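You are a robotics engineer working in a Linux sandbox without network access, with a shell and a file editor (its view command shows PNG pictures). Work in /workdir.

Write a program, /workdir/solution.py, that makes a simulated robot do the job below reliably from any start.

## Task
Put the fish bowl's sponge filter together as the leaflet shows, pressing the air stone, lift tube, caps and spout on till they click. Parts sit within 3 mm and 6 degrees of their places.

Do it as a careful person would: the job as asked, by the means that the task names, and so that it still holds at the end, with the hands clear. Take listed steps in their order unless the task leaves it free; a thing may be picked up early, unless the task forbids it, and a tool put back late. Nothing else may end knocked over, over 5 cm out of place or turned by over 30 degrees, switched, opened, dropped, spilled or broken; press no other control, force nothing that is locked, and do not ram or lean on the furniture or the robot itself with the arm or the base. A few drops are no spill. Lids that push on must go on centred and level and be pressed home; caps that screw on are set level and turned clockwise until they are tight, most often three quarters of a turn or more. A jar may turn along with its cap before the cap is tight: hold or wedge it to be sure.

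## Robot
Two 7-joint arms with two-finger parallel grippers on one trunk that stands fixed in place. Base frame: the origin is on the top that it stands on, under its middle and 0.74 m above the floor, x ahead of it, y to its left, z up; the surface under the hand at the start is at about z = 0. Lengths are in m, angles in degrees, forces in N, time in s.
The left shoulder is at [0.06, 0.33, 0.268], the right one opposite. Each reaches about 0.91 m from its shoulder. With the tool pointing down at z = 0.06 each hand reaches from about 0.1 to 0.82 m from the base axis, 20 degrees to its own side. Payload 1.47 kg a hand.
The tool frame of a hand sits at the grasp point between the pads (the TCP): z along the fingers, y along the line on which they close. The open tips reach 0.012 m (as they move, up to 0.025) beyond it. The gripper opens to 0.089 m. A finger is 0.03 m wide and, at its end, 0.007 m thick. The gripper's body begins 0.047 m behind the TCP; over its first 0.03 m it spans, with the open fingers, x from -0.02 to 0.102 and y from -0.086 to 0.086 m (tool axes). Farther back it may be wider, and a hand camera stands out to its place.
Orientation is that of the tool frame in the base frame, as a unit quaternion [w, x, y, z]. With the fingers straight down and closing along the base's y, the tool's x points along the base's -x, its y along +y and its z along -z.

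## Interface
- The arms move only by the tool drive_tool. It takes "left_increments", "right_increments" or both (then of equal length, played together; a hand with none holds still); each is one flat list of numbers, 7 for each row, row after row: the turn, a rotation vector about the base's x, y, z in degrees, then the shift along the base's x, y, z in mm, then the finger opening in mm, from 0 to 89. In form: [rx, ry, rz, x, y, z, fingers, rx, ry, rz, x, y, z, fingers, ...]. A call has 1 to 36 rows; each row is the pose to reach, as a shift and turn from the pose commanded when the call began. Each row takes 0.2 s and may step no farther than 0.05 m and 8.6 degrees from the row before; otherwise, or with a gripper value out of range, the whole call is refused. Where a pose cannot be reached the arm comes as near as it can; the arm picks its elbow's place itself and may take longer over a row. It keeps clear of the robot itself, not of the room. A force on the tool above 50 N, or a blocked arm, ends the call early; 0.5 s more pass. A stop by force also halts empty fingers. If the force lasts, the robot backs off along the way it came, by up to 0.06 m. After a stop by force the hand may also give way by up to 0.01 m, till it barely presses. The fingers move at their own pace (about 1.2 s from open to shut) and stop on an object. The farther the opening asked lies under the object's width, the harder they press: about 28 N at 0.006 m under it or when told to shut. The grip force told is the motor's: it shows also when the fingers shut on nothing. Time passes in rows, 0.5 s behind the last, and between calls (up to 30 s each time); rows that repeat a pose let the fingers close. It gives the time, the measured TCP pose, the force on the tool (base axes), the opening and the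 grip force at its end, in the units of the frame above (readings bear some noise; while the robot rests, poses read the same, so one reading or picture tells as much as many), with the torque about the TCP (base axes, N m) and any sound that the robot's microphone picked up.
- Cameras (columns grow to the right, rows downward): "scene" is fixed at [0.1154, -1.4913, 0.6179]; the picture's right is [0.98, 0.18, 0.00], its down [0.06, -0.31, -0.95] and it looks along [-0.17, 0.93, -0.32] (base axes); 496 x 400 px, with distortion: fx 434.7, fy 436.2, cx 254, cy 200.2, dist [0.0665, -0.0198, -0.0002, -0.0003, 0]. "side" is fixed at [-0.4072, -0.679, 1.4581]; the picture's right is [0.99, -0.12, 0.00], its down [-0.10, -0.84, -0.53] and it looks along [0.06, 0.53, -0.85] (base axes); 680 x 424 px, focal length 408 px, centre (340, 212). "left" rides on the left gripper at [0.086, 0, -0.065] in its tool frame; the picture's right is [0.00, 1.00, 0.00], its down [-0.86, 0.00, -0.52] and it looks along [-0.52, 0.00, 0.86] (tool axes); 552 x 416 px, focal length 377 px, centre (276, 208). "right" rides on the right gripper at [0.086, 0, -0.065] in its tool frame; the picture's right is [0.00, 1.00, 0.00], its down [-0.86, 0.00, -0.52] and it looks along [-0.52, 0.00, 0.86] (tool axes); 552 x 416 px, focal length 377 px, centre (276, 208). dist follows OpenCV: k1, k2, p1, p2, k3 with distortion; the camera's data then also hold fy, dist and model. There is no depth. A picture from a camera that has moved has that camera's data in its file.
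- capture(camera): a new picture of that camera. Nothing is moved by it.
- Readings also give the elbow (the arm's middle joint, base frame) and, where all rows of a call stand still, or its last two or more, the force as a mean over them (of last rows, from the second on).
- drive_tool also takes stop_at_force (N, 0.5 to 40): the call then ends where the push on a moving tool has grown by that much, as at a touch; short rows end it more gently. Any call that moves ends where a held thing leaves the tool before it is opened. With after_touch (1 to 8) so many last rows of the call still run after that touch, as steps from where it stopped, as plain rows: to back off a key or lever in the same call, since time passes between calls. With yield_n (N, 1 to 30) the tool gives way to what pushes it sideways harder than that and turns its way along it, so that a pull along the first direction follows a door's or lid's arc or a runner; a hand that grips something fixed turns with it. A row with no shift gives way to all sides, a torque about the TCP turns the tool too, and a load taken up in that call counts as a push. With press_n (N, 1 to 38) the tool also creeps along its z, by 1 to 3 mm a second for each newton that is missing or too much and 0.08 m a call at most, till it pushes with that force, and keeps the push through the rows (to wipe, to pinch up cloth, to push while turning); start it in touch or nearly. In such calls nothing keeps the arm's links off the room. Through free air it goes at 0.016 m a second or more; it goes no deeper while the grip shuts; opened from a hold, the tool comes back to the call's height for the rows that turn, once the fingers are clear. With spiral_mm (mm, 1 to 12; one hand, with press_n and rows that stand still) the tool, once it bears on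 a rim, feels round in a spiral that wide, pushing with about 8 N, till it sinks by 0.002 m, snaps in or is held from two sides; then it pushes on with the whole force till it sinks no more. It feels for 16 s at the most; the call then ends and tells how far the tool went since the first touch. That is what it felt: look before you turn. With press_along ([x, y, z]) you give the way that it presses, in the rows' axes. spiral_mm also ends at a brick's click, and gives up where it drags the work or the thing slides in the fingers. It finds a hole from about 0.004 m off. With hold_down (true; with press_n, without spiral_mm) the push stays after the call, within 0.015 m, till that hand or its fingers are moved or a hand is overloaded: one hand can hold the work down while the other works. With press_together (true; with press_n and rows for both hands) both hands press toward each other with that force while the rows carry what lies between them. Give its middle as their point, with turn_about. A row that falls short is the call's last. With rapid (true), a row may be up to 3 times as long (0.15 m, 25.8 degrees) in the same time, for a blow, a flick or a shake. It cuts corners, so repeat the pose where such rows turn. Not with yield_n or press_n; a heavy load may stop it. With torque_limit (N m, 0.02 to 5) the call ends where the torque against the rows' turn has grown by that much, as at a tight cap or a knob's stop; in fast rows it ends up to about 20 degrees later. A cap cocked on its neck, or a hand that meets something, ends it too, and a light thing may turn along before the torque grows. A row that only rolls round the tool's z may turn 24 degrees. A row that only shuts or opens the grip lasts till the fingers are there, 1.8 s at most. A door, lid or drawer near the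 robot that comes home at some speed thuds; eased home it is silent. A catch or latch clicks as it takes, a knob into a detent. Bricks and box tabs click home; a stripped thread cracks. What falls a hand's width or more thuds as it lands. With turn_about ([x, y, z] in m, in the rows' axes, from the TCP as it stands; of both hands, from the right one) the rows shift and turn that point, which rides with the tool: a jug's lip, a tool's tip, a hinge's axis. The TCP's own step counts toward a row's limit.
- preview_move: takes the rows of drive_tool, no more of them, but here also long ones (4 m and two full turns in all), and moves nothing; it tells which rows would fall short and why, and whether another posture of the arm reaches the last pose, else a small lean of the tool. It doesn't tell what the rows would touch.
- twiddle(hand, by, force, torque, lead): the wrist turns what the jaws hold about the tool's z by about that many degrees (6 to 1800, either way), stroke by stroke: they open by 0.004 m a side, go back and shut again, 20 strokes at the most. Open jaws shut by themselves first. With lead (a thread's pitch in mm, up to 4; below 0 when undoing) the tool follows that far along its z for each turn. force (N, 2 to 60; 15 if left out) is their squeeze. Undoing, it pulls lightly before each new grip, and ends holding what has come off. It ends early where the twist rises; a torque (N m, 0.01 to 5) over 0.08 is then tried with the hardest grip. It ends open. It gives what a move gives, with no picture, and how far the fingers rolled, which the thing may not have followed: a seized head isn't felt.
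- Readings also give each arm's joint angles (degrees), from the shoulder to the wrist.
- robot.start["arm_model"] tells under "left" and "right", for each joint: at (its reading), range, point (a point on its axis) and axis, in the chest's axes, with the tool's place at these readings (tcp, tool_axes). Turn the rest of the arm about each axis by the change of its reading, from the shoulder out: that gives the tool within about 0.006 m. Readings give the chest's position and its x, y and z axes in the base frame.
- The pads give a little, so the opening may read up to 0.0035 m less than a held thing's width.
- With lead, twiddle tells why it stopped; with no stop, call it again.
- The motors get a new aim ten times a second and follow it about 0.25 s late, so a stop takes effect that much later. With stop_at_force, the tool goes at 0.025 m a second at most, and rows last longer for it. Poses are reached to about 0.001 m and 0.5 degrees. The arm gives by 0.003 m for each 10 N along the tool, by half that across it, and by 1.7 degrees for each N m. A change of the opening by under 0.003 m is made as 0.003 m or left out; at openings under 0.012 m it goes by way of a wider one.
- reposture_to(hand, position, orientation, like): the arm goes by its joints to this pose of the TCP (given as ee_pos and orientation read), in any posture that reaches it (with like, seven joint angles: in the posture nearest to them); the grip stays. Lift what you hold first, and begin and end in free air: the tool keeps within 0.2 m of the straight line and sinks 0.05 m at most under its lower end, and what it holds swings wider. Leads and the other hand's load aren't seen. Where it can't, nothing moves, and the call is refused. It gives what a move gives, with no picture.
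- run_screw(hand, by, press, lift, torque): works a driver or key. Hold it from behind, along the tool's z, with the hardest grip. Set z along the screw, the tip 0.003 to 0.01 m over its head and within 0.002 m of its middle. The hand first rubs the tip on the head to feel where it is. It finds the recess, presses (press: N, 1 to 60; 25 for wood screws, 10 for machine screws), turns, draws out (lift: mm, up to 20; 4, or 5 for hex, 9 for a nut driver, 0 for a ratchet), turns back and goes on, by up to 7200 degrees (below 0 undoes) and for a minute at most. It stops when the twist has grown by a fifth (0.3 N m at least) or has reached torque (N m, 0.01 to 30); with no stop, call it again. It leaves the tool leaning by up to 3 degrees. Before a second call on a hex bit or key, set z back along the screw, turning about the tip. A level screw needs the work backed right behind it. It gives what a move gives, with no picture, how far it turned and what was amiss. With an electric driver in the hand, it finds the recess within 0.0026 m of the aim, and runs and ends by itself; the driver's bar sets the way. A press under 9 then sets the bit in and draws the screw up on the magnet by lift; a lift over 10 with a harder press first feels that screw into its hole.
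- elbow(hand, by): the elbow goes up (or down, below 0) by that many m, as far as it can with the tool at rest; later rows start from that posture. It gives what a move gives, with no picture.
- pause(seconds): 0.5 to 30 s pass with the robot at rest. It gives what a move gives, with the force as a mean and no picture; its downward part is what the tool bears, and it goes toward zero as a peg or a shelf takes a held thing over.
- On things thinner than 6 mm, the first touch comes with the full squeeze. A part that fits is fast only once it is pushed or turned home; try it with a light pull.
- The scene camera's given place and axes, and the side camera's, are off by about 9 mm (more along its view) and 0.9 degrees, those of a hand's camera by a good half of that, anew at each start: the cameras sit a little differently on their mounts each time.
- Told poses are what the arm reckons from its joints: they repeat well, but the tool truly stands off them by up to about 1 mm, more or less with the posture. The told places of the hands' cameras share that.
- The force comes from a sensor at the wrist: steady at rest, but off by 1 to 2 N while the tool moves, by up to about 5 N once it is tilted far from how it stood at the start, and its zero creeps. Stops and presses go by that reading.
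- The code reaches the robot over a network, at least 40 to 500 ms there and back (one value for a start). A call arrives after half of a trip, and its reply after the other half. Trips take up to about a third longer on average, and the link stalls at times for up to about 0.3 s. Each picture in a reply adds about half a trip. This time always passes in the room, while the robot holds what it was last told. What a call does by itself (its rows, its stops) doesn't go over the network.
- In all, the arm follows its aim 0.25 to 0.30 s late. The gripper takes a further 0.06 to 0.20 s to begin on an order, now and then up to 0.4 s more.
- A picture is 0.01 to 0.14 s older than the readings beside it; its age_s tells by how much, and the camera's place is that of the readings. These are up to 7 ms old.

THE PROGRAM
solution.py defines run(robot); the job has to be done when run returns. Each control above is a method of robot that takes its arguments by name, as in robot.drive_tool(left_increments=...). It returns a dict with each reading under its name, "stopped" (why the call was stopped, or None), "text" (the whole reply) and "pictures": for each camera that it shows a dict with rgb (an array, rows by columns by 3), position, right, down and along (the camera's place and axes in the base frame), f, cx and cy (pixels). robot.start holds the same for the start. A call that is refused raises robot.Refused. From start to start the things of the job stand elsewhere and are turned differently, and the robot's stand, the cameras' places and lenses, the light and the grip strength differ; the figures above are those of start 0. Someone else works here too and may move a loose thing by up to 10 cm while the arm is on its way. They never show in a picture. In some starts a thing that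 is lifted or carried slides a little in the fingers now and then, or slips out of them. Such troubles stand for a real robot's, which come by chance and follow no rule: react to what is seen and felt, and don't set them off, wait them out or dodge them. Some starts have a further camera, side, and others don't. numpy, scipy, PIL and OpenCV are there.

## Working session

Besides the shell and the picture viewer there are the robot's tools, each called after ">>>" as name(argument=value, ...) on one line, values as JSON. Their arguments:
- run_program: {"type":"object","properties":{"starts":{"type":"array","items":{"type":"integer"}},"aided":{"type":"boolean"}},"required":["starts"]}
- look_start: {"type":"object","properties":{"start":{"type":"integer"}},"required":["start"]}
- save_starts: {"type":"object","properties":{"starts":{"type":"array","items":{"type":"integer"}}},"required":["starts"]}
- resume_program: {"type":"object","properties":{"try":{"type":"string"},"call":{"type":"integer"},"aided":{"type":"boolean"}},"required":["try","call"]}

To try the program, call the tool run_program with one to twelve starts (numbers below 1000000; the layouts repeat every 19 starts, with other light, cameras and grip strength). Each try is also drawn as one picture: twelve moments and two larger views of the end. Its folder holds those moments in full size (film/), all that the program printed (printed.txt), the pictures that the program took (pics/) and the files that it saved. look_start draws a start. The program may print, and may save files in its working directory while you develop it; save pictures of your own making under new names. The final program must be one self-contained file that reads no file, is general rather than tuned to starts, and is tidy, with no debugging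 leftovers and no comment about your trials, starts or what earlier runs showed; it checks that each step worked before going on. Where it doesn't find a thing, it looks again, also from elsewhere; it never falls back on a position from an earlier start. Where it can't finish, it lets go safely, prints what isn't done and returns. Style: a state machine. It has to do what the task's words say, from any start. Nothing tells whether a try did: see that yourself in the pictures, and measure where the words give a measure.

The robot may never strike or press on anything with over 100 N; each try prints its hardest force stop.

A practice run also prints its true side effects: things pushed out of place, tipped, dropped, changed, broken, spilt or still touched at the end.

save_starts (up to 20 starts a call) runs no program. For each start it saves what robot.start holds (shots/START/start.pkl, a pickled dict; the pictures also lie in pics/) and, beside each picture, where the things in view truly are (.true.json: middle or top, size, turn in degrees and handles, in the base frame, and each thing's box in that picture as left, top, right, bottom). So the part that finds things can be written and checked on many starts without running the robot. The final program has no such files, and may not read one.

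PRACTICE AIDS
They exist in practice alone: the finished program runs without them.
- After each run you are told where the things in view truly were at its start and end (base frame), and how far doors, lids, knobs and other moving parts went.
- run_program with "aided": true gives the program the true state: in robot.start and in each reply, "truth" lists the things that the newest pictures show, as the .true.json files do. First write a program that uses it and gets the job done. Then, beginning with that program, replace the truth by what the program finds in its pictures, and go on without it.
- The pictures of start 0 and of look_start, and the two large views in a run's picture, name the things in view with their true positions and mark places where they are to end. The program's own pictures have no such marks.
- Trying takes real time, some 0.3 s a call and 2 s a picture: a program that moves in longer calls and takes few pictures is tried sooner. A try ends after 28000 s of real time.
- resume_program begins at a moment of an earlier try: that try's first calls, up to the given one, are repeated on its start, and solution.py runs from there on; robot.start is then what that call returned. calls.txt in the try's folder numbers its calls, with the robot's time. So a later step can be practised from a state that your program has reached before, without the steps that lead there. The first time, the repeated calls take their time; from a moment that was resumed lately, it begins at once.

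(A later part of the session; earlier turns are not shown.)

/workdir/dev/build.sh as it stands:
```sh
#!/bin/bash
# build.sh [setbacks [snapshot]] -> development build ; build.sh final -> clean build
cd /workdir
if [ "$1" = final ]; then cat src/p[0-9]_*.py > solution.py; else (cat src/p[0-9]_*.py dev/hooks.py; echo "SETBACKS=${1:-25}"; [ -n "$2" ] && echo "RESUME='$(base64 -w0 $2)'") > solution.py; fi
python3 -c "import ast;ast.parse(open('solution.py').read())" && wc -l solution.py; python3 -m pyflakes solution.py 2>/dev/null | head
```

```bash
cd /workdir; cat dev/mock.py
```

```text
# crude kinematic stand-in, only to smoke-test the program's logic:  mock.py start [drop:kind] [move:kind] [foot]
import sys,os,pickle,glob,types
exec(open('/workdir/solution.py').read())
S=int(sys.argv[1]); EV=sys.argv[2:]; rng=np.random.default_rng(S)
KINDS={k.name:k for k in list(globals().values()) if isinstance(k,Kind)}
c=pickle.load(open('/workdir/data/benches.pk','rb'))[S]; up=lambda ts:[Thing(KINDS[n],Pose(p,R)) for n,p,R in ts]
floor,leaf,hold,loose,foot=up(c['floor']),up(c['leaflets']),up(c['holders']),up(c['loose']),up(c['foot'])[0]
ground=Relief(floor); stub=types.SimpleNamespace(ground=ground)
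for t in loose:
    if t.kind in SPONGES+(CAP,) and t.tilt>120: t.pose=t.flipped().pose
    Bench.settle(stub,t)
COL={}
for n,r,b,g in SHADES: COL.setdefault(n,np.exp(BOARD_SHADE[2]+g+np.array([BOARD_SHADE[0]+r,0,BOARD_SHADE[1]+b]))-4)
st=pickle.load(open(sorted(glob.glob('/workdir/shots/*/start.pkl'))[0],'rb'))
class Mock:
    class Refused(Exception): pass
    def __init__(s):
        s.start=st; rig=Rig(s); s.h={n:Hand(rig,n) for n in('left','right')}; s.t=0; s.seats=leaflet_steps(); s.on=[]
        for h in s.h.values(): h.cmd=h.at=h.pose; h.w=.088; h.held=None; h.F=np.zeros(3); h.q=h.joints; h.true=h.told_mount@Pose(rng.normal(0,.003,3),turn(rng.normal(0,.3,3))); h.inn=None; h.ask=.088
    def reply(s,stopped=None,heard=None):
        o=dict(time=s.t,stopped=stopped,heard=heard,text=stopped or '',pictures={})
        for n,h in s.h.items():
            q=h.chain.solve(h.at); h.q=h.q if q is None else q; x,y,z,w=Rotation.from_matrix(h.at.R).as_quat()
            o.update({n+'_ee_pos':h.at.p,n+'_orientation':[w,x,y,z],n+'_force':h.F,n+'_gripper_width':h.w,n+'_grasp_force':20.*(h.held is not None),n+'_joint angles':h.q})
        return o
    def preview_move(s,**a): return dict(text='fine')
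    def reposture_to(s,hand,position,orientation,like):
        w,x,y,z=orientation; h=s.h[hand]; h.cmd=h.at=Pose(position,Rotation.from_quat([x,y,z,w]).as_matrix()); s.carry(h); return s.reply()
    def carry(s,h):
        if h.held: h.held.pose=h.at@h.rel
    def seat_of(s,t,r=.012):
        for k in s.seats:
            if k.kind is t.kind and k.part in(None,t) and norm(level(k.pose(foot).p-t.pose.p))<r and t.tilt<10: return k
    def block(s,h,pose,spiral):
        pen=-ground.gap(pose@tip_skin(round(h.w/MM))); t=h.held
        if t:
            if t.kind in SPONGES and Thing(t.kind,pose@h.rel).tilt>150: h.rel=Thing(t.kind,h.rel).flipped().pose
            n=Thing(t.kind,pose@h.rel); k=s.seat_of(n) or (h.inn if h.inn else None)
            if k:
                home=k.pose(foot).p; off=norm(level(n.pose.p-home)); high=n.pose.p[2]-home[2]
                if high>k.depth: h.inn=None
                elif off<(.004 if spiral else .0008): h.inn=k
                return max(pen,(k.depth if not h.inn else .0015*(t.kind.clicks and t not in s.on))-high)
            if not any(norm(level(n.pose.p-x.pose.p))<.06 for x in hold): pen=max(pen,-ground.gap(n.corners))
        else:
            for k in s.seats:
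                if k.part and norm(level(k.part.pose.p-pose.p))<.006 and h.w<.025: pen=max(pen,k.part.corners[:,2].max()-(pose.p[2]-tip_reach(h.w)))
        return pen
    def release(s,h):
        t=h.held; h.held=None; k=h.inn; h.inn=None
        if k: k.part=t; t.pose=Pose(k.pose(foot).p,turn(heading(t.pose.R[:,0])*Z))
        else:
            if ground.gap(t.corners)>.02 or (t.tilt<45 and not t.kind.stands): t.pose=resting(t.kind,turn(rng.uniform(0,360)*Z)@turn(90*Y)@turn(77.5*Z),t.middle,ground).pose
            Bench.settle(stub,t)
    def drive_tool(s,stop_at_force=None,press_n=None,spiral_mm=None,press_along=None,**a):
        (key,rows),=a.items(); h=s.h[key.split('_')[0]]; rows=np.reshape(rows,(-1,7)); assert 1<=len(rows)<=36
        last=np.zeros(7); o=h.cmd; heard=stopped=None; f0=h.F[2]
        for r in rows:
            if norm(r[3:6]-last[3:6])>50 or norm(turn_vector(turn(r[:3])@turn(last[:3]).T))>8.6 or not 0<=r[6]<=89: raise s.Refused('row')
            last=r
        path=[Pose(o.p+r[3:6]*MM,turn(r[:3])@o.R) for r in rows]
        if spiral_mm: path=[o.shifted(-k*MM*Z) for k in range(80)]; stop_at_force=press_n
        noise=rng.normal(0,.0002,3)
        for p in path:
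            s.t+=.2; pen=max(0,s.block(h,p.shifted(noise),spiral_mm)); h.cmd=p; h.at=p.shifted(noise+pen*Z); h.F=pen/.0005*Z; s.carry(h)
            if h.held and h.inn and h.held.kind.clicks and h.F[2]>15 and h.held not in s.on and h.held.pose.p[2]-h.inn.pose(foot).p[2]<.003: s.on.append(h.held); heard='snap'
            if stop_at_force and h.F[2]-f0>stop_at_force: stopped='force'; h.cmd=h.at.shifted(-.0004*Z); h.F=.8*Z; break
            if h.held and h.at.p[2]>.13 and len(rows)>8 and not stop_at_force and 'drop:'+h.held.kind.name.split()[0] in EV and ground.gap(h.held.corners)>.03 and norm(level(h.at.p-foot.pose.p))<.3:
                EV.remove('drop:'+h.held.kind.name.split()[0]); h.held.pose=h.held.pose.shifted(level(floor[0].pose@[-.06,-.1,0]-h.held.middle)); s.release(h); h.w=h.ask; return s.reply('left the tool','thud')
        w=h.ask=rows[-1,6]*MM
        if h.held and w>h.w+.002: s.release(h)
        if not h.held:
            for t in loose:
                pts=h.at.inverse()@t.pose@kind_skin(t.kind); pts=pts[(abs(pts[:,0])<.015)&(pts[:,2]<tip_reach(w))&(pts[:,2]>-.02)&(abs(pts[:,1])<h.w/2)]
                if len(pts) and np.ptp(pts[:,1])>w+.002 and w<h.w:
                    t.pose=t.pose.shifted(-h.at.R[:,1]*(pts[:,1].max()+pts[:,1].min())/2); h.held=t; h.rel=h.at.inverse()@t.pose; h.w=w+.002 if t.kind in SPONGES else np.ptp(pts[:,1]); break
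            else: h.w=w
        if h.held and 'foot' in EV and h.held.kind is COARSE:
            EV.remove('foot'); m=Pose([-.05,.04,0]).turned(15*Z,foot.pose.p)
            for t in [foot]+[k.part for k in s.seats if k.part]: t.pose=m@t.pose
        return s.reply(stopped,heard)
    def capture(s,camera):
        h=s.h[camera]; cam=h.at@h.true; W,Hh,f=552,416,377.; u,v=np.meshgrid(np.arange(W),np.arange(Hh)); rays=np.dstack([(u-275.5)/f,(v-207.5)/f,np.ones((Hh,W))])@cam.R.T
        depth=np.where(rays[...,2]<0,-cam.p[2]/np.minimum(rays[...,2],-1e-6),9); im=np.tile(COL['table'],(Hh,W,1)); wm=round(h.w/MM,1)
        things=floor+leaf[:1]+hold+[foot]+[t if t is not h.held or t.kind not in SPONGES else Thing(t.kind.pinched(h.w),Pose(t.pose.p,np.c_[np.cross(h.at.R[:,1],t.pose.axis),h.at.R[:,1],t.pose.axis])) for t in loose]+[Thing(Kind('f','dark',finger_solids(wm)+link_solids(round(wm))),h.at)]
        for t in things:
            back=t.pose.inverse(); o=back@cam.p
            for so in t.kind.solids:
                P=cut_off(cam.inverse()@t.pose@so.corners,.02)
                if not len(P): continue
                px=P[:,:2]/P[:,2:]*f+[275.5,207.5]; m=np.zeros((Hh,W),np.uint8); cv2.fillConvexPoly(m,cv2.convexHull(px.astype(np.int32)),1); m=cv2.dilate(m,np.ones((3,3)))>0
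                d=rays[m]@back.R.T; e,l=so.crossing(o,d); ok=(e<l)&(e>0)&(e<depth[m]); p=o+d*np.where(ok,e,0)[:,None]
                n=so.planes[(p@so.planes[:,:3].T+so.planes[:,3]).argmax(1),:3]; sh=(.72+.28*(n@t.pose.R[2]))*(.3 if t.kind.name=='f' else 1); r=np.hypot(p[:,0],p[:,1])
                if t.kind.socket: sh=np.where((n[:,2]<-.9)&(r<t.kind.socket),.3*sh,sh)
                if t.kind.name.endswith('sponge'): sh=np.where((abs(n[:,2])>.9)&(r<.0073),.3*sh,sh)
                if t.kind is FOOT: sh=np.where((n[:,2]>.9)&(np.hypot(p[:,0],abs(p[:,1])-HOLE_Y)<.0071),.1,sh)
                if t.kind is LIFT: sh=np.where(p[:,2]<.008,.75*sh,sh)
                idx=tuple(k[ok] for k in np.nonzero(m)); depth[idx]=e[ok]; im[idx]=COL[t.kind.colour]*sh[ok,None]
        told=h.at@h.told_mount; im=cv2.GaussianBlur(im,(0,0),.6)+rng.normal(0,1,im.shape)
        tr=[dict(name=t.kind.name,centre=t.middle.round(3).tolist(),tilt=round(t.tilt),yaw=0) for t in loose]
        return dict(s.reply(),truth=tr,pictures={camera:dict(rgb=im.clip(0,255).astype(np.uint8),position=told.p,right=told.R[:,0],down=told.R[:,1],along=told.R[:,2],f=f,cx=276,cy=208)})
d=f'/tmp/mock{S}'; os.system(f'rm -rf {d}; mkdir {d}'); os.chdir(d); m=Mock(); run(m); print('seated',sum(k.part is not None for k in m.seats),'snapped',len(m.on))
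```

```bash
cd /workdir; sed -i 's/t.kind.pinched(h.w)/t.kind.pinched(h.w,Y)/; s/^        if h.held and .foot. in EV/        if h.held and h.held.kind in SPONGES: h.w=.044 if h.inn else w+.002\n&/; s/if h.held and w>h.w+.002: s.release/if h.held and w>max(h.w,.044*(h.held.kind in SPONGES and bool(h.inn)))+.002: s.release/' dev/mock.py;  export OMP_NUM_THREADS=1; (python3 dev/mock.py 7 > /tmp/mc1.txt 2>&1 &  python3 dev/mock.py 4 drop:cap foot > /tmp/mc2.txt 2>&1; wait); tail -n 20 /tmp/mc1.txt | cut -c1-150;  tail -n 20 /tmp/mc2.txt | cut -c1-150; grep -n "Traceback\|Error" /tmp/mock7/log.txt /tmp/mock4/log.txt | head -5
```

```text
air stone fitted
lift tube fitted
strainer tube fitted
strainer tube fitted
coarse sponge fitted
coarse sponge fitted
fine sponge fitted
fine sponge fitted
cap fitted
cap fitted
spout fitted
the filter is put together
seated 11 snapped 5
air stone fitted
lift tube fitted
strainer tube fitted
strainer tube fitted
align: the filter is not where it was
coarse sponge fitted
coarse sponge fitted
fine sponge fitted
fine sponge fitted
align: the right arm was stopped on its way
recover: the cap is no longer between the fingers
cap fitted
cap fitted
spout fitted
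the filter is put together
seated 11 snapped 5
```

```bash
cd /workdir; dev/build.sh 14
```

```text
2384 solution.py
```

>>> run_program(starts=[6,7,8,11,14,15,16,17,18,2], aided=true)

```text
start 6: the program ran to its end; ended at 1360 s after 627 calls; force stops 0; side effects: none; picture: runs/024_start6/film.png
truly, at the start (base frame, m): strainer tube middle [0.415, 0.13, 0.055], turned -90.0 degrees; coarse filter sponge middle [0.382, 0.283, 0.025], turned 142.0 degrees; fine filter sponge middle [0.484, -0.245, 0.02], turned -44.0 degrees; strainer tube middle [0.355, 0.13, 0.055], turned -90.0 degrees; coarse filter sponge middle [0.272, 0.223, 0.025], turned 162.0 degrees; fine filter sponge middle [0.23, 0.121, 0.02], turned -151.0 degrees; air stone middle [0.257, -0.252, 0.005], turned 91.0 degrees; lift tube middle [0.415, -0.08, 0.058], turned -90.0 degrees; filter spout middle [0.302, 0.001, 0.023], turned -165.0 degrees; strainer cap middle [0.267, 0.29, 0.013], turned 169.0 degrees; strainer cap middle [0.462, 0.163, 0.016], turned 40.0 degrees; filter foot middle [0.386, 0.025, 0.028], turned -90.0 degrees; filter leaflet middle [0.604, 0.048, 0.133], turned -87.0 degrees; beige work board middle [0.36, 0.025, 0.014], turned -90.0 degrees; candle cup middle [0.36, 0.345, 0.026], turned -90.0 degrees; candle cup middle [0.28, 0.345, 0.026], turned -90.0 degrees
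truly, at the end (base frame, m): strainer tube middle [0.381, -0.007, 0.061], turned -1.0 degrees; coarse filter sponge middle [0.381, -0.007, 0.051], turned -158.0 degrees; fine filter sponge middle [0.483, -0.244, 0.021], turned -45.0 degrees; strainer tube middle [0.382, 0.061, 0.061], turned -172.0 degrees; coarse filter sponge middle [0.382, 0.061, 0.051], turned 178.0 degrees; fine filter sponge middle [0.292, 0.221, 0.031], turned 60.0 degrees; air stone middle [0.381, 0.026, 0.052], turned 148.0 degrees; lift tube middle [0.381, 0.026, 0.082], turned -2.0 degrees; filter spout middle [0.302, 0.001, 0.023], turned -165.0 degrees; strainer cap middle [0.462, 0.163, 0.016], turned 40.0 degrees; crystal ball middle [0.28, 0.83, 0.028], turned -90.0 degrees; pink candle middle [0.27, 0.588, 0.059], turned -90.0 degrees; crystal ball middle [0.36, 0.83, 0.028], turned -90.0 degrees; green candle middle [0.27, 0.543, 0.059], turned -90.0 degrees; candle block middle [0.27, 0.543, 0.022], turned -90.0 degrees; cream candle middle [0.27, 0.498, 0.059], turned -90.0 degrees
air stone fitted
lift tube fitted
strainer tube fitted
strainer tube fitted
thread: the coarse sponge does not go on
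coarse sponge fitted
coarse sponge fitted
align: the right arm was stopped on its way
recover: the fine sponge is no longer between the fingers
not done: fine sponge, fine sponge, cap, cap, spout

start 7: the program ran to its end; ended at 1659 s after 835 calls; force stops 1, the hardest at 50 N; side effects: none; picture: runs/024_start7/film.png
truly, at the start (base frame, m): strainer tube middle [0.415, 0.23, 0.055], turned -90.0 degrees; coarse filter sponge middle [0.227, 0.361, 0.02], turned 95.0 degrees; fine filter sponge middle [0.369, -0.131, 0.025], turned -118.0 degrees; strainer tube middle [0.355, 0.23, 0.055], turned -90.0 degrees; coarse filter sponge middle [0.369, 0.35, 0.025], turned 95.0 degrees; fine filter sponge middle [0.231, 0.191, 0.02], turned 26.0 degrees; air stone middle [0.485, 0.283, 0.005], turned -65.0 degrees; lift tube middle [0.415, 0.02, 0.058], turned -90.0 degrees; filter spout middle [0.219, -0.093, 0.011], turned -92.0 degrees; strainer cap middle [0.3, 0.107, 0.016], turned 86.0 degrees; strainer cap middle [0.468, 0.35, 0.016], turned -158.0 degrees; candle cup middle [0.44, 0.445, 0.026], turned -90.0 degrees; candle cup middle [0.36, 0.445, 0.026], turned -90.0 degrees; filter foot middle [0.386, 0.125, 0.028], turned -90.0 degrees; drip dish middle [0.45, 0.52, 0.016], turned -90.0 degrees; drip dish middle [0.365, 0.52, 0.016], turned -90.0 degrees
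truly, at the end (base frame, m): strainer tube middle [0.379, 0.092, 0.061], turned -103.0 degrees; coarse filter sponge middle [0.379, 0.092, 0.051], turned 52.0 degrees; fine filter sponge middle [0.378, -0.141, 0.023], turned -108.0 degrees; strainer tube middle [0.379, 0.159, 0.061], turned -179.0 degrees; coarse filter sponge middle [0.379, 0.159, 0.051], turned -178.0 degrees; fine filter sponge middle [0.379, 0.159, 0.082], turned 117.0 degrees; lift tube middle [0.379, 0.125, 0.082], turned 91.0 degrees; filter spout middle [0.219, -0.093, 0.011], turned -92.0 degrees; strainer cap middle [0.3, 0.107, 0.016], turned 86.0 degrees; strainer cap middle [0.468, 0.351, 0.016], turned -159.0 degrees; pink candle middle [0.27, 0.688, 0.059], turned -90.0 degrees; green candle middle [0.27, 0.643, 0.059], turned -90.0 degrees; cream candle middle [0.27, 0.598, 0.059], turned -90.0 degrees; crystal ball middle [0.28, 0.93, 0.028], turned -90.0 degrees; candle block middle [0.27, 0.643, 0.022], turned -90.0 degrees; dark green work board middle [0.36, 0.725, 0.005], turned -90.0 degrees
pick: the fingers met something on their way round the air stone
pick: the fingers met something on their way round the air stone
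pick: the fingers met something on their way round the air stone
pick: the fingers met something on their way round the air stone
pick: the fingers met something on their way round the air stone
pick: the fingers met something on their way round the air stone
pick: the grip on the air stone is 4 mm wide
air stone fitted
lift tube fitted
strainer tube fitted
strainer tube fitted
coarse sponge fitted
thread: the coarse sponge does not go on
coarse sponge fitted
fine sponge fitted
pick: the hand was stopped as it rose
the right arm was stopped on its way
not done: fine sponge, cap, cap, spout

start 8: the program ran to its end; ended at 986 s after 602 calls; force stops 0; side effects: none; picture: runs/024_start8/film.png
truly, at the start (base frame, m): strainer tube middle [0.415, 0.13, 0.055], turned -90.0 degrees; coarse filter sponge middle [0.305, -0.033, 0.025], turned -8.0 degrees; fine filter sponge middle [0.453, -0.133, 0.025], turned 51.0 degrees; strainer tube middle [0.355, 0.13, 0.055], turned -90.0 degrees; coarse filter sponge middle [0.379, 0.195, 0.025], turned -36.0 degrees; fine filter sponge middle [0.253, -0.196, 0.025], turned 129.0 degrees; lift tube middle [0.415, -0.08, 0.058], turned -90.0 degrees; filter spout middle [0.366, -0.26, 0.011], turned 45.0 degrees; strainer cap middle [0.262, 0.069, 0.016], turned 19.0 degrees; strainer cap middle [0.243, 0.149, 0.013], turned -113.0 degrees; filter leaflet middle [0.603, 0.022, 0.133], turned -88.0 degrees; filter foot middle [0.386, 0.025, 0.028], turned -90.0 degrees; beige work board middle [0.36, 0.025, 0.014], turned -90.0 degrees; candle cup middle [0.36, 0.345, 0.026], turned -90.0 degrees; candle cup middle [0.28, 0.345, 0.026], turned -90.0 degrees; candle cup middle [0.44, 0.345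, 0.026], turned -90.0 degrees
truly, at the end (base frame, m): strainer tube middle [0.381, -0.007, 0.061], turned 133.0 degrees; coarse filter sponge middle [0.382, 0.06, 0.051], turned -157.0 degrees; fine filter sponge middle [0.381, 0.06, 0.082], turned -57.0 degrees; strainer tube middle [0.381, 0.061, 0.061], turned 171.0 degrees; coarse filter sponge middle [0.382, -0.007, 0.051], turned -82.0 degrees; fine filter sponge middle [0.382, -0.007, 0.082], turned 28.0 degrees; lift tube middle [0.381, 0.027, 0.082], turned 91.0 degrees; strainer cap middle [0.381, 0.061, 0.105], turned -103.0 degrees; strainer cap middle [0.381, -0.007, 0.105], turned 142.0 degrees; crystal ball middle [0.28, 0.83, 0.028], turned -90.0 degrees; pink candle middle [0.27, 0.588, 0.059], turned -90.0 degrees; spool spacer middle [0.27, 0.65, 0.016], turned -90.0 degrees; crystal ball middle [0.36, 0.83, 0.028], turned -90.0 degrees; green candle middle [0.27, 0.543, 0.059], turned -90.0 degrees; candle block middle [0.27, 0.543, 0.022], turned -90.0 degrees; cream candle middle [0.27, 0.498, 0.059], turned -90.0 degrees
air stone fitted
lift tube fitted
strainer tube fitted
strainer tube fitted
coarse sponge fitted
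coarse sponge fitted
fine sponge fitted
fine sponge fitted
inspect: the cap is not where it was seen
cap fitted
cap fitted
spout fitted
the filter is put together

start 11: the program ran to its end; ended at 1457 s after 836 calls; force stops 0; side effects: none; picture: runs/024_start11/film.png
truly, at the start (base frame, m): strainer tube middle [0.365, 0.13, 0.055], turned -90.0 degrees; coarse filter sponge middle [0.342, 0.249, 0.025], turned 89.0 degrees; fine filter sponge middle [0.405, -0.216, 0.025], turned 159.0 degrees; strainer tube middle [0.305, 0.13, 0.055], turned -90.0 degrees; coarse filter sponge middle [0.203, 0.204, 0.025], turned -7.0 degrees; fine filter sponge middle [0.238, -0.146, 0.025], turned 51.0 degrees; air stone middle [0.36, 0.191, 0.014], turned -22.0 degrees; lift tube middle [0.365, -0.08, 0.058], turned -90.0 degrees; filter spout middle [0.227, -0.249, 0.014], turned -143.0 degrees; strainer cap middle [0.307, -0.166, 0.016], turned 46.0 degrees; strainer cap middle [0.291, 0.251, 0.016], turned 1.0 degrees; filter leaflet middle [0.539, 0.052, 0.133], turned -90.0 degrees; candle cup middle [0.39, 0.345, 0.026], turned -90.0 degrees; candle cup middle [0.31, 0.345, 0.026], turned -90.0 degrees; filter foot middle [0.336, 0.025, 0.028], turned -90.0 degrees; beige work board middle [0.31, 0.025, 0.014], turned -90.0 degrees
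truly, at the end (base frame, m): strainer tube middle [0.332, -0.008, 0.061], turned 61.0 degrees; coarse filter sponge middle [0.332, 0.06, 0.051], turned -119.0 degrees; fine filter sponge middle [0.332, -0.008, 0.082], turned 55.0 degrees; strainer tube middle [0.331, 0.059, 0.061], turned 180.0 degrees; coarse filter sponge middle [0.332, -0.008, 0.051], turned -82.0 degrees; fine filter sponge middle [0.332, 0.059, 0.082], turned -59.0 degrees; lift tube middle [0.331, 0.025, 0.082], turned 104.0 degrees; filter spout middle [0.323, 0.026, 0.137], turned -92.0 degrees; strainer cap middle [0.332, -0.008, 0.105], turned 45.0 degrees; strainer cap middle [0.331, 0.059, 0.105], turned -120.0 degrees; crystal ball middle [0.23, 0.83, 0.028], turned -90.0 degrees; pink candle middle [0.22, 0.588, 0.059], turned -90.0 degrees; crystal ball middle [0.31, 0.83, 0.028], turned -90.0 degrees; spool spacer middle [0.22, 0.65, 0.016], turned -90.0 degrees; green candle middle [0.22, 0.543, 0.059], turned -90.0 degrees; crystal ball middle [0.39, 0.83, 0.028], turned -90.0 degrees
air stone fitted
lift tube fitted
thread: the strainer tube does not go on
strainer tube fitted
strainer tube fitted
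coarse sponge fitted
coarse sponge fitted
fine sponge fitted
fine sponge fitted
cap fitted
cap fitted
inspect: the spout is not where it was seen
thread: the spout does not go on
thread: the spout does not go on
spout fitted
the filter is put together

start 14: the program ran to its end; ended at 1427 s after 718 calls; force stops 0; side effects: none; picture: runs/024_start14/film.png
truly, at the start (base frame, m): strainer tube middle [0.415, 0.03, 0.055], turned -90.0 degrees; coarse filter sponge middle [0.44, 0.166, 0.025], turned -153.0 degrees; fine filter sponge middle [0.444, -0.293, 0.025], turned 149.0 degrees; strainer tube middle [0.355, 0.03, 0.055], turned -90.0 degrees; coarse filter sponge middle [0.332, 0.179, 0.025], turned -119.0 degrees; fine filter sponge middle [0.273, -0.276, 0.025], turned -144.0 degrees; air stone middle [0.313, -0.194, 0.014], turned -152.0 degrees; lift tube middle [0.415, -0.18, 0.058], turned -90.0 degrees; filter spout middle [0.224, -0.073, 0.011], turned -102.0 degrees; strainer cap middle [0.269, 0.05, 0.016], turned 37.0 degrees; strainer cap middle [0.455, 0.069, 0.016], turned 103.0 degrees; candle cup middle [0.44, 0.245, 0.026], turned -90.0 degrees; candle cup middle [0.36, 0.245, 0.026], turned -90.0 degrees; filter foot middle [0.386, -0.075, 0.028], turned -90.0 degrees; beige work board middle [0.36, -0.075, 0.014], turned -90.0 degrees; candle cup middle [0.28, 0.245, 0.026], turned -90.0 degrees
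truly, at the end (base frame, m): strainer tube middle [0.379, -0.109, 0.061], turned -10.0 degrees; coarse filter sponge middle [0.378, -0.041, 0.051], turned -120.0 degrees; fine filter sponge middle [0.378, -0.109, 0.082], turned -91.0 degrees; strainer tube middle [0.379, -0.041, 0.061], turned -177.0 degrees; coarse filter sponge middle [0.379, -0.108, 0.051], turned -166.0 degrees; fine filter sponge middle [0.378, -0.041, 0.082], turned 113.0 degrees; lift tube middle [0.379, -0.075, 0.082], turned 91.0 degrees; filter spout middle [0.371, -0.075, 0.137], turned -89.0 degrees; strainer cap middle [0.379, -0.109, 0.105], turned 93.0 degrees; crystal ball middle [0.28, 0.73, 0.028], turned -90.0 degrees; crystal ball middle [0.36, 0.73, 0.028], turned -90.0 degrees; crystal ball middle [0.44, 0.73, 0.028], turned -90.0 degrees
air stone fitted
lift tube fitted
strainer tube fitted
strainer tube fitted
coarse sponge fitted
thread: the coarse sponge does not go on
thread: the coarse sponge does not go on
coarse sponge fitted
fine sponge fitted
fine sponge fitted
cap fitted
cap fitted
spout fitted
the filter is put together

start 15: the program ran to its end; ended at 321 s after 261 calls; force stops 0; side effects: none; picture: runs/024_start15/film.png
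truly, at the start (base frame, m): strainer tube middle [0.315, 0.03, 0.055], turned -90.0 degrees; coarse filter sponge middle [0.162, 0.152, 0.025], turned 173.0 degrees; fine filter sponge middle [0.354, -0.311, 0.025], turned 148.0 degrees; strainer tube middle [0.255, 0.03, 0.055], turned -90.0 degrees; coarse filter sponge middle [0.142, -0.159, 0.022], turned 2.0 degrees; fine filter sponge middle [0.222, -0.184, 0.025], turned 41.0 degrees; air stone middle [0.348, 0.141, 0.014], turned -9.0 degrees; lift tube middle [0.315, -0.18, 0.058], turned -90.0 degrees; filter spout middle [0.127, -0.033, 0.015], turned -86.0 degrees; strainer cap middle [0.2, 0.072, 0.016], turned 82.0 degrees; strainer cap middle [0.175, 0.013, 0.016], turned -25.0 degrees; filter leaflet middle [0.495, -0.075, 0.133], turned -90.0 degrees; candle cup middle [0.34, 0.245, 0.026], turned -90.0 degrees; filter foot middle [0.286, -0.075, 0.028], turned -90.0 degrees; candle cup middle [0.26, 0.245, 0.026], turned -90.0 degrees; beige work board middle [0.26, -0.075, 0.014], turned -90.0 degrees
truly, at the end (base frame, m): strainer tube middle [0.315, 0.03, 0.055], turned -90.0 degrees; coarse filter sponge middle [0.162, 0.152, 0.025], turned 173.0 degrees; fine filter sponge middle [0.354, -0.311, 0.025], turned 148.0 degrees; strainer tube middle [0.255, 0.03, 0.055], turned -90.0 degrees; coarse filter sponge middle [0.142, -0.159, 0.022], turned 2.0 degrees; fine filter sponge middle [0.222, -0.184, 0.025], turned 41.0 degrees; air stone middle [0.348, 0.141, 0.014], turned -9.0 degrees; lift tube middle [0.315, -0.18, 0.058], turned -90.0 degrees; filter spout middle [0.127, -0.033, 0.015], turned -86.0 degrees; strainer cap middle [0.2, 0.072, 0.016], turned 82.0 degrees; strainer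 cap middle [0.175, 0.013, 0.016], turned -25.0 degrees; crystal ball middle [0.18, 0.73, 0.028], turned -90.0 degrees; crystal ball middle [0.26, 0.73, 0.028], turned -90.0 degrees; crystal ball middle [0.34, 0.73, 0.028], turned -90.0 degrees; pink candle middle [0.17, 0.488, 0.059], turned -90.0 degrees; candle holder base middle [0.3, 0.525, 0.105], turned -90.0 degrees
calibrate: the foot can't be viewed from enough sides
calibrate: the foot can't be viewed from enough sides
calibrate: the foot can't be viewed from enough sides
calibrate: the foot can't be viewed from enough sides
calibrate: the foot can't be viewed from enough sides
calibrate: the foot can't be viewed from enough sides
calibrate: the foot can't be viewed from enough sides
calibrate: the foot can't be viewed from enough sides
calibrate: the foot can't be viewed from enough sides
calibrate: the foot can't be viewed from enough sides
calibrate: the foot can't be viewed from enough sides
calibrate: the foot can't be viewed from enough sides
calibrate: the foot can't be viewed from enough sides
calibrate: the foot can't be viewed from enough sides
calibrate: the foot can't be viewed from enough sides
not done: air stone, lift tube, strainer tube, strainer tube, coarse sponge, coarse sponge, fine sponge, fine sponge, cap, cap, spout

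start 16: the program ran to its end; ended at 1692 s after 1091 calls; force stops 0; side effects: none; picture: runs/024_start16/film.png
truly, at the start (base frame, m): strainer tube middle [0.315, 0.18, 0.055], turned -90.0 degrees; coarse filter sponge middle [0.165, 0.069, 0.025], turned 95.0 degrees; fine filter sponge middle [0.336, -0.156, 0.025], turned -147.0 degrees; strainer tube middle [0.255, 0.18, 0.055], turned -90.0 degrees; coarse filter sponge middle [0.197, 0.253, 0.025], turned 148.0 degrees; fine filter sponge middle [0.187, -0.144, 0.025], turned -169.0 degrees; air stone middle [0.311, 0.228, 0.014], turned -7.0 degrees; lift tube middle [0.315, -0.03, 0.058], turned -90.0 degrees; filter spout middle [0.221, -0.079, 0.023], turned 66.0 degrees; strainer cap middle [0.131, 0.134, 0.007], turned 55.0 degrees; strainer cap middle [0.285, 0.341, 0.013], turned 75.0 degrees; filter leaflet middle [0.49, 0.015, 0.133], turned -91.0 degrees; candle cup middle [0.34, 0.395, 0.026], turned -90.0 degrees; candle cup middle [0.26, 0.395, 0.026], turned -90.0 degrees; filter foot middle [0.286, 0.075, 0.028], turned -90.0 degrees; drip dish middle [0.35, 0.47, 0.016], turned -90.0 degrees
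truly, at the end (base frame, m): strainer tube middle [0.28, 0.04, 0.061], turned 16.0 degrees; coarse filter sponge middle [0.28, 0.107, 0.051], turned 144.0 degrees; fine filter sponge middle [0.28, 0.108, 0.082], turned -116.0 degrees; strainer tube middle [0.28, 0.108, 0.061], turned -178.0 degrees; coarse filter sponge middle [0.28, 0.04, 0.051], turned 75.0 degrees; fine filter sponge middle [0.279, 0.04, 0.082], turned 90.0 degrees; lift tube middle [0.28, 0.074, 0.082], turned 88.0 degrees; filter spout middle [0.271, 0.073, 0.137], turned -84.0 degrees; strainer cap middle [0.28, 0.04, 0.105], turned -27.0 degrees; strainer cap middle [0.28, 0.108, 0.105], turned -91.0 degrees; pink candle middle [0.17, 0.638, 0.059], turned -90.0 degrees; crystal ball middle [0.18, 0.88, 0.028], turned -90.0 degrees; crystal ball middle [0.26, 0.88, 0.028], turned -90.0 degrees; green candle middle [0.17, 0.593, 0.059], turned -90.0 degrees; candle holder base middle [0.3, 0.675, 0.105], turned -90.0 degrees; cream candle middle [0.17, 0.548, 0.059], turned -90.0 degrees
air stone fitted
lift tube fitted
thread: the strainer tube does not go on
thread: the strainer tube does not go on
thread: the strainer tube does not go on
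strainer tube fitted
strainer tube fitted
thread: the coarse sponge does not go on
coarse sponge fitted
thread: the coarse sponge does not go on
coarse sponge fitted
thread: the fine sponge does not go on
thread: the fine sponge does not go on
thread: the fine sponge does not go on
thread: the fine sponge does not go on
inspect: the fine sponge is not where it was seen
fine sponge fitted
fine sponge fitted
cap fitted
cap fitted
spout fitted
the filter is put together

start 17: the program ran to its end; ended at 1001 s after 617 calls; force stops 0; side effects: none; picture: runs/024_start17/film.png
truly, at the start (base frame, m): strainer tube middle [0.415, 0.23, 0.055], turned -90.0 degrees; coarse filter sponge middle [0.229, 0.282, 0.02], turned -28.0 degrees; fine filter sponge middle [0.416, -0.117, 0.025], turned 28.0 degrees; strainer tube middle [0.355, 0.23, 0.055], turned -90.0 degrees; coarse filter sponge middle [0.292, 0.159, 0.025], turned 32.0 degrees; fine filter sponge middle [0.275, 0.081, 0.025], turned 134.0 degrees; air stone middle [0.337, -0.027, 0.014], turned -119.0 degrees; lift tube middle [0.415, 0.02, 0.058], turned -90.0 degrees; filter spout middle [0.269, 0.002, 0.023], turned 28.0 degrees; strainer cap middle [0.31, 0.26, 0.016], turned -80.0 degrees; strainer cap middle [0.446, 0.289, 0.016], turned -178.0 degrees; filter leaflet middle [0.597, 0.137, 0.133], turned -93.0 degrees; filter foot middle [0.386, 0.125, 0.028], turned -90.0 degrees; beige work board middle [0.36, 0.125, 0.014], turned -90.0 degrees; candle cup middle [0.36, 0.445, 0.026], turned -90.0 degrees; candle cup middle [0.28, 0.445, 0.026], turned -90.0 degrees
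truly, at the end (base frame, m): strainer tube middle [0.38, 0.089, 0.061], turned 27.0 degrees; coarse filter sponge middle [0.381, 0.157, 0.051], turned 81.0 degrees; fine filter sponge middle [0.381, 0.09, 0.082], turned -166.0 degrees; strainer tube middle [0.38, 0.157, 0.061], turned 179.0 degrees; coarse filter sponge middle [0.38, 0.09, 0.051], turned 103.0 degrees; fine filter sponge middle [0.381, 0.157, 0.082], turned 29.0 degrees; lift tube middle [0.38, 0.123, 0.082], turned 72.0 degrees; filter spout middle [0.372, 0.123, 0.137], turned -90.0 degrees; strainer cap middle [0.38, 0.157, 0.105], turned -2.0 degrees; strainer cap middle [0.38, 0.089, 0.105], turned -118.0 degrees; pink candle middle [0.27, 0.688, 0.059], turned -90.0 degrees; green candle middle [0.27, 0.643, 0.059], turned -90.0 degrees; cream candle middle [0.27, 0.598, 0.059], turned -90.0 degrees; crystal ball middle [0.28, 0.93, 0.028], turned -90.0 degrees; candle block middle [0.27, 0.643, 0.022], turned -90.0 degrees; dark green work board middle [0.36, 0.725, 0.005], turned -90.0 degrees
air stone fitted
lift tube fitted
strainer tube fitted
strainer tube fitted
pick: the grip on the coarse sponge is 32 mm wide
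coarse sponge fitted
coarse sponge fitted
fine sponge fitted
fine sponge fitted
cap fitted
cap fitted
spout fitted
the filter is put together

start 18: the program ran to its end; ended at 1249 s after 690 calls; force stops 0; side effects: none; picture: runs/024_start18/film.png
truly, at the start (base frame, m): strainer tube middle [0.415, 0.08, 0.055], turned -90.0 degrees; coarse filter sponge middle [0.271, 0.086, 0.025], turned -128.0 degrees; fine filter sponge middle [0.4, -0.187, 0.025], turned -15.0 degrees; strainer tube middle [0.355, 0.08, 0.055], turned -90.0 degrees; coarse filter sponge middle [0.354, 0.231, 0.025], turned -24.0 degrees; fine filter sponge middle [0.269, -0.213, 0.025], turned -116.0 degrees; air stone middle [0.306, -0.068, 0.014], turned -109.0 degrees; lift tube middle [0.415, -0.13, 0.058], turned -90.0 degrees; filter spout middle [0.281, -0.109, 0.023], turned 61.0 degrees; strainer cap middle [0.443, 0.248, 0.016], turned 88.0 degrees; strainer cap middle [0.459, 0.076, 0.016], turned -6.0 degrees; candle cup middle [0.44, 0.295, 0.026], turned -90.0 degrees; candle cup middle [0.36, 0.295, 0.026], turned -90.0 degrees; candle cup middle [0.28, 0.295, 0.026], turned -90.0 degrees; drip dish middle [0.45, 0.37, 0.016], turned -90.0 degrees; filter leaflet middle [0.601, -0.046, 0.133], turned -89.0 degrees
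truly, at the end (base frame, m): strainer tube middle [0.38, -0.061, 0.061], turned -10.0 degrees; coarse filter sponge middle [0.38, 0.008, 0.051], turned -57.0 degrees; fine filter sponge middle [0.38, 0.007, 0.082], turned -115.0 degrees; strainer tube middle [0.38, 0.007, 0.061], turned 172.0 degrees; coarse filter sponge middle [0.381, -0.06, 0.051], turned -87.0 degrees; fine filter sponge middle [0.38, -0.061, 0.082], turned 139.0 degrees; lift tube middle [0.38, -0.027, 0.082], turned 106.0 degrees; filter spout middle [0.372, -0.027, 0.137], turned -89.0 degrees; strainer cap middle [0.38, -0.061, 0.105], turned -123.0 degrees; crystal ball middle [0.28, 0.78, 0.028], turned -90.0 degrees; crystal ball middle [0.36, 0.78, 0.028], turned -90.0 degrees; pink candle middle [0.27, 0.538, 0.059], turned -90.0 degrees; green candle middle [0.27, 0.493, 0.059], turned -90.0 degrees; crystal ball middle [0.44, 0.78, 0.028], turned -90.0 degrees
air stone fitted
lift tube fitted
strainer tube fitted
strainer tube fitted
coarse sponge fitted
coarse sponge fitted
fine sponge fitted
fine sponge fitted
cap fitted
cap fitted
spout fitted
review: the cap is no longer in its place
inspect: the cap is not where it was seen
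not done: cap

start 2: the program ran to its end; ended at 1043 s after 589 calls; force stops 0; side effects: none; picture: runs/024_start2/film.png
truly, at the start (base frame, m): strainer tube middle [0.315, 0.18, 0.055], turned -90.0 degrees; coarse filter sponge middle [0.17, 0.263, 0.025], turned 6.0 degrees; fine filter sponge middle [0.268, -0.197, 0.021], turned -113.0 degrees; strainer tube middle [0.255, 0.18, 0.055], turned -90.0 degrees; coarse filter sponge middle [0.13, 0.157, 0.02], turned 81.0 degrees; fine filter sponge middle [0.261, -0.043, 0.025], turned -23.0 degrees; air stone middle [0.189, -0.143, 0.014], turned 56.0 degrees; lift tube middle [0.315, -0.03, 0.058], turned -90.0 degrees; filter spout middle [0.188, 0.069, 0.023], turned 68.0 degrees; strainer cap middle [0.131, -0.027, 0.007], turned 120.0 degrees; strainer cap middle [0.362, 0.246, 0.016], turned -106.0 degrees; filter leaflet middle [0.495, 0.071, 0.133], turned -90.0 degrees; candle cup middle [0.34, 0.395, 0.026], turned -90.0 degrees; second window handle middle [0.679, 0.356, 0.537], turned to 0.0 degrees (shut 0.0, open 90.0); filter foot middle [0.286, 0.075, 0.028], turned -90.0 degrees; candle cup middle [0.26, 0.395, 0.026], turned -90.0 degrees
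truly, at the end (base frame, m): strainer tube middle [0.281, 0.04, 0.061], turned 168.0 degrees; coarse filter sponge middle [0.281, 0.04, 0.051], turned -15.0 degrees; fine filter sponge middle [0.281, 0.04, 0.082], turned 103.0 degrees; coarse filter sponge middle [0.281, 0.108, 0.051], turned -162.0 degrees; fine filter sponge middle [0.282, 0.108, 0.082], turned 120.0 degrees; lift tube middle [0.281, 0.074, 0.082], turned -76.0 degrees; filter spout middle [0.272, 0.074, 0.137], turned -91.0 degrees; strainer cap middle [0.281, 0.04, 0.105], turned 15.0 degrees; strainer cap middle [0.281, 0.108, 0.105], turned 149.0 degrees; pink candle middle [0.17, 0.638, 0.059], turned -90.0 degrees; crystal ball middle [0.18, 0.88, 0.028], turned -90.0 degrees; crystal ball middle [0.26, 0.88, 0.028], turned -90.0 degrees; green candle middle [0.17, 0.593, 0.059], turned -90.0 degrees; candle holder base middle [0.3, 0.675, 0.105], turned -90.0 degrees; dark green work board middle [0.26, 0.675, 0.005], turned -90.0 degrees; cream candle middle [0.17, 0.548, 0.059], turned -90.0 degrees
truly, parts that move: second window handle turns from 0 (shut) to 90 (open) degrees: 0 at the start, 0 to 0 on the way, 0 at the end
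air stone fitted
lift tube fitted
strainer tube fitted
strainer tube fitted
coarse sponge fitted
pick: the hand was stopped as it rose
recover: the coarse sponge is no longer between the fingers
thread: the coarse sponge does not go on
thread: the coarse sponge does not go on
coarse sponge fitted
fine sponge fitted
fine sponge fitted
cap fitted
cap fitted
spout fitted
the filter is put together
```

```bash
cd /workdir; f=runs/024_start6/log.txt; n=$(grep -n "no longer between" $f | head -1 | cut -d: -f1); sed -n "$((n-14)),\$p" $f | grep -v "^      #\|fit \|overlap" | cut -c1-210 | head -40; echo; f=runs/024_start7/log.txt; n=$(grep -n "stopped as it rose" $f | head -1 | cut -d: -f1); sed -n "$((n-12)),$((n+6))p" $f | cut -c1-260
```

```text
PICK  [t 646 call 333 pic 50 right] fine sponge
ALIGN  [t 663 call 342 pic 51 right] fine sponge
  TROUBLE the right arm was stopped on its way
    target [383.4, 60.5, 65.5] held mid [279.2, 100.8, 107.8]
    truth [([484.0, -245.0, 20.0], 16, -44.0), ([230.0, 121.0, 20.0], 14, -151.0)]
RECOVER  [t 666 call 344 pic 51 right] fine sponge
  TROUBLE the fine sponge is no longer between the fingers
RECOVER  [t 666 call 345 pic 52 right] fine sponge
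SURVEY  [t 666 call 345 pic 52 right] fine sponge
SORT_OUT  [t 678 call 354 pic 55 right] fine sponge
    loose [('fine s', [0.22, 0.11]), ('fine s', [0.48, -0.24]), ('spout', [0.3, -0.01]), ('cap', [0.27, 0.29]), ('cap', [0.46, 0.16])]
CHOOSE  [t 678 call 354 pic 55 right] fine sponge
INSPECT  [t 678 call 354 pic 55 right] fine sponge
    locate fine sponge [221.3, 106.9, 21.3] tilt 90 worth 0.89
    truth [([483.0, -244.0, 21.0], 16, -45.0), ([220.0, 108.0, 22.0], 90, -84.0)]
PLAN  [t 688 call 360 pic 57 right] fine sponge
    plan right rest[0.28, 0.23]90 cost 3.3 g0.0 w45+14 lean 0/0 yaw -174/-30 fall 0 held [8.5, -0.0, 21.3] cpu 11.7
PICK  [t 688 call 360 pic 57 right] fine sponge
SET_DOWN  [t 724 call 372 pic 58 right] fine sponge
    truth [([483.0, -244.0, 21.0], 16, -45.0), ([293.0, 220.0, 92.0], 90, 60.0)]
INSPECT  [t 742 call 379 pic 59 right] fine sponge
    locate fine sponge [293.3, 219.7, 29.9] tilt 90 worth 0.88
    truth [([483.0, -244.0, 21.0], 16, -45.0), ([292.0, 220.0, 31.0], 90, 60.0)]
PLAN  [t 751 call 385 pic 61 right] fine sponge
    plan right rest[0.28, 0.23]90 cost 3.3 g0.0 w45+14 lean 0/0 yaw 150/-30 fall 0 held [8.5, -0.0, 21.3] cpu 11.8
PICK  [t 751 call 385 pic 61 right] fine sponge
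SET_DOWN  [t 780 call 394 pic 62 right] fine sponge
    truth [([483.0, -244.0, 21.0], 16, -45.0), ([294.0, 220.0, 92.0], 90, -121.0)]
INSPECT  [t 803 call 404 pic 63 right] fine sponge
    locate fine sponge [293.1, 220.0, 29.9] tilt 90 worth 0.88
    truth [([483.0, -244.0, 21.0], 16, -45.0), ([292.0, 221.0, 31.0], 90, -120.0)]
PLAN  [t 811 call 410 pic 65 right] fine sponge
    plan right rest[0.28, 0.23]90 cost 3.3 g0.0 w45+14 lean 0/0 yaw 150/-30 fall 0 held [8.5, 0.0, 21.3] cpu 11.5
PICK  [t 811 call 410 pic 65 right] fine sponge
SET_DOWN  [t 841 call 419 pic 66 right] fine sponge
    truth [([483.0, -244.0, 21.0], 16, -45.0), ([294.0, 219.0, 91.0], 90, 60.0)]
INSPECT  [t 864 call 429 pic 67 right] fine sponge
    locate fine sponge [293.3, 219.5, 29.8] tilt 90 worth 0.88
    truth [([483.0, -244.0, 21.0], 16, -45.0), ([292.0, 220.0, 31.0], 90, 60.0)]
PLAN  [t 873 call 435 pic 69 right] fine sponge

    plan right SEAT cost 0.3 g0.0 w45+14 lean 0/0 yaw -120/-105 fall 0 held [0.0, 0.0, 24.8] cpu 0.6
PICK  [t 1630 call 818 pic 140 right] fine sponge
      #820 n17 d[-14.3, 9.5, -28.3]  p [367.6, -130.4, 93.6] F [-0.3, 0.5, -0.8] w58.8 g0.1   stops so far: 1, the hardest at 50 N
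    fit fine sponge 1 v [140] sup 0.87 d [-0.2, -0.9, -0.6] r [-0.0, 0.0, 0.0]
      overlap fine sponge 0.94
      #822 n2 d[-0.6, -1.0, -0.9]  p [367.0, -132.0, 92.5] F [-0.3, 0.5, -0.7] w58.8 g0.1   stops so far: 1, the hardest at 50 N
      #823 n2 d[-0.0, 0.6, 0.2]  p [366.4, -130.7, 92.5] F [-0.2, 0.5, -0.7] w58.8 g0.1   stops so far: 1, the hardest at 50 N
      #824 n2 d[0.6, -0.7, 0.2]  p [366.8, -131.9, 93.6] F [-0.4, 0.6, -0.9] w58.8 g0.1   stops so far: 1, the hardest at 50 N
      #825 n15 d[0.1, 0.5, -44.9] {'stop_at_force': 3.0} p [367.4, -131.4, 48.2] F [-0.1, 0.3, -0.8] w58.8 g0.1   stops so far: 1, the hardest at 50 N
      #826 n2 d[-0.5, -0.1, 0.5]  p [366.7, -131.7, 48.3] F [-0.1, 0.5, -0.6] w58.8 g0.1   stops so far: 1, the hardest at 50 N
      #827 n3 d[0.0, 0.0, 0.0]  p [366.8, -131.4, 49.1] F [-0.2, 0.3, -0.3] w33.7 g8.8   stops so far: 1, the hardest at 50 N
      #828 n8 d[-0.1, 0.0, 44.0]  p [366.3, -131.0, 65.4] F [-0.5, 0.7, -0.8] w36.7 g11.7   stops so far: 1, the hardest at 50 N stopped in row 4 (right hand): the held thing left the tool; the commanded pose is now the measured one
  TROUBLE the hand was stopped as it rose
GIVE_UP  [t 1647 call 828 pic 141 right] fine sponge
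SET_DOWN  [t 1647 call 828 pic 141 right] fine sponge
      #830 n22 d[-74.4, 381.0, 44.3]  p [366.6, -130.5, 73.3] F [0.5, 0.3, 0.0] w31.3 g0.4   stops so far: 1, the hardest at 50 N stopped in row 2 (right hand): the held thing left the tool; the commanded pose is now the measured one
  TROUBLE the right arm was stopped on its way
    truth [([369.0, -131.0, 25.0], 0, -118.0), ([379.0, 159.0, 82.0], 0, 117.0)]
      #831 n19 d[0.0, 0.0, -73.3] {'stop_at_force': 3} p [367.4, -130.4, 73.9] F [1.1, -0.2, 0.9] w31.6 g0.2   stops so far: 1, the hardest at 50 N stopped in row 2 (right hand): FORCE tool got
```

```bash
cd /workdir; f=runs/024_start18/log.txt; n=$(grep -n "^REVIEW" $f | head -1 | cut -d: -f1); sed -n "$n,$((n+12))p" $f | cut -c1-200; f=runs/024_start7/log.txt; grep -A9 "^PICK" $f | head -22 | cut -c1-220
```

```text
REVIEW  [t 867 call 479 pic 76 left] spout
      reposture
    fit foot 12 v [76, 77] sup 0.86 d [0.3, -0.6, 0.5] r [0.0, -0.0, 0.1]
    fit cap 1 v [76, 77] sup 0.92 d [-0.4, 0.2, 0.5] r [-0.1, -0.6, 0.0]
      overlap cap 0.33
    fit cap 1 v [76, 77] sup 0.38 d [-0.6, 0.2, -1.9] r [-0.4, -3.1, -0.0]
      overlap cap 0.37
    fit cap 1 v [76, 77] sup 0.76 d [-0.5, 0.3, 0.4] r [1.3, 2.4, 0.0]
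      overlap cap 0.25
    fit cap 1 v [76, 77] sup 0.39 d [-0.5, 0.3, -3.5] r [-1.5, -1.7, 0.0]
      overlap cap 0.30
  TROUBLE the cap is no longer in its place
RECOVER  [t 881 call 488 pic 78 left] spout
PICK  [t 160 call 82 pic 19 left] air stone
    fit air stone 1 v [19] sup 0.89 d [2.1, 1.1, 0.0] r [-0.0, 0.0, 0.0]
      overlap air stone 0.89
      #91 n21 d[0.1, 0.3, -46.9] {'stop_at_force': 3.0} p [485.2, 284.8, 36.6] F [1.2, -0.2, -0.1] w24.5 g0.1   stopped in row 11 (right hand): FORCE tool got
  TROUBLE the fingers met something on their way round the air stone
RECOVER  [t 196 call 92 pic 20 right] air stone
SURVEY  [t 196 call 92 pic 20 right] air stone
SORT_OUT  [t 208 call 102 pic 23 right] air stone
    fit foot 1 v [20, 21, 22] sup 1.00 d [2.3, -0.2, -0.5] r [0.0, -0.0, 0.2]
    loose [('strain', [0.36, 0.23]), ('lift t', [0.42, 0.02]), ('strain', [0.42, 0.23]), ('coarse', [0.37, 0.35]), ('coarse', [0.23, 0.36]), ('fine s', [0.37, -0.13]), ('fine s', [0.23, 0.19]), ('spout', [0.22, -0.1]), (
--
PICK  [t 284 call 136 pic 31 left] air stone
      reposture
    fit air stone 1 v [31] sup 0.89 d [1.7, 1.0, -0.0] r [-0.0, 0.0, 0.3]
      overlap air stone 0.87
      #147 n21 d[-0.0, 0.3, -46.8] {'stop_at_force': 3.0} p [484.3, 284.0, 33.4] F [1.2, -0.2, 0.0] w24.5 g0.0   stopped in row 15 (right hand): FORCE tool got
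  TROUBLE the fingers met something on their way round the air stone
RECOVER  [t 325 call 148 pic 32 right] air stone
SURVEY  [t 325 call 148 pic 32 right] air stone
SORT_OUT  [t 338 call 158 pic 35 right] air stone
    fit foot 1 v [32, 33, 34] sup 0.96 d [0.2, 0.1, -0.1] r [-0.0, -0.0, 0.0]
--
```

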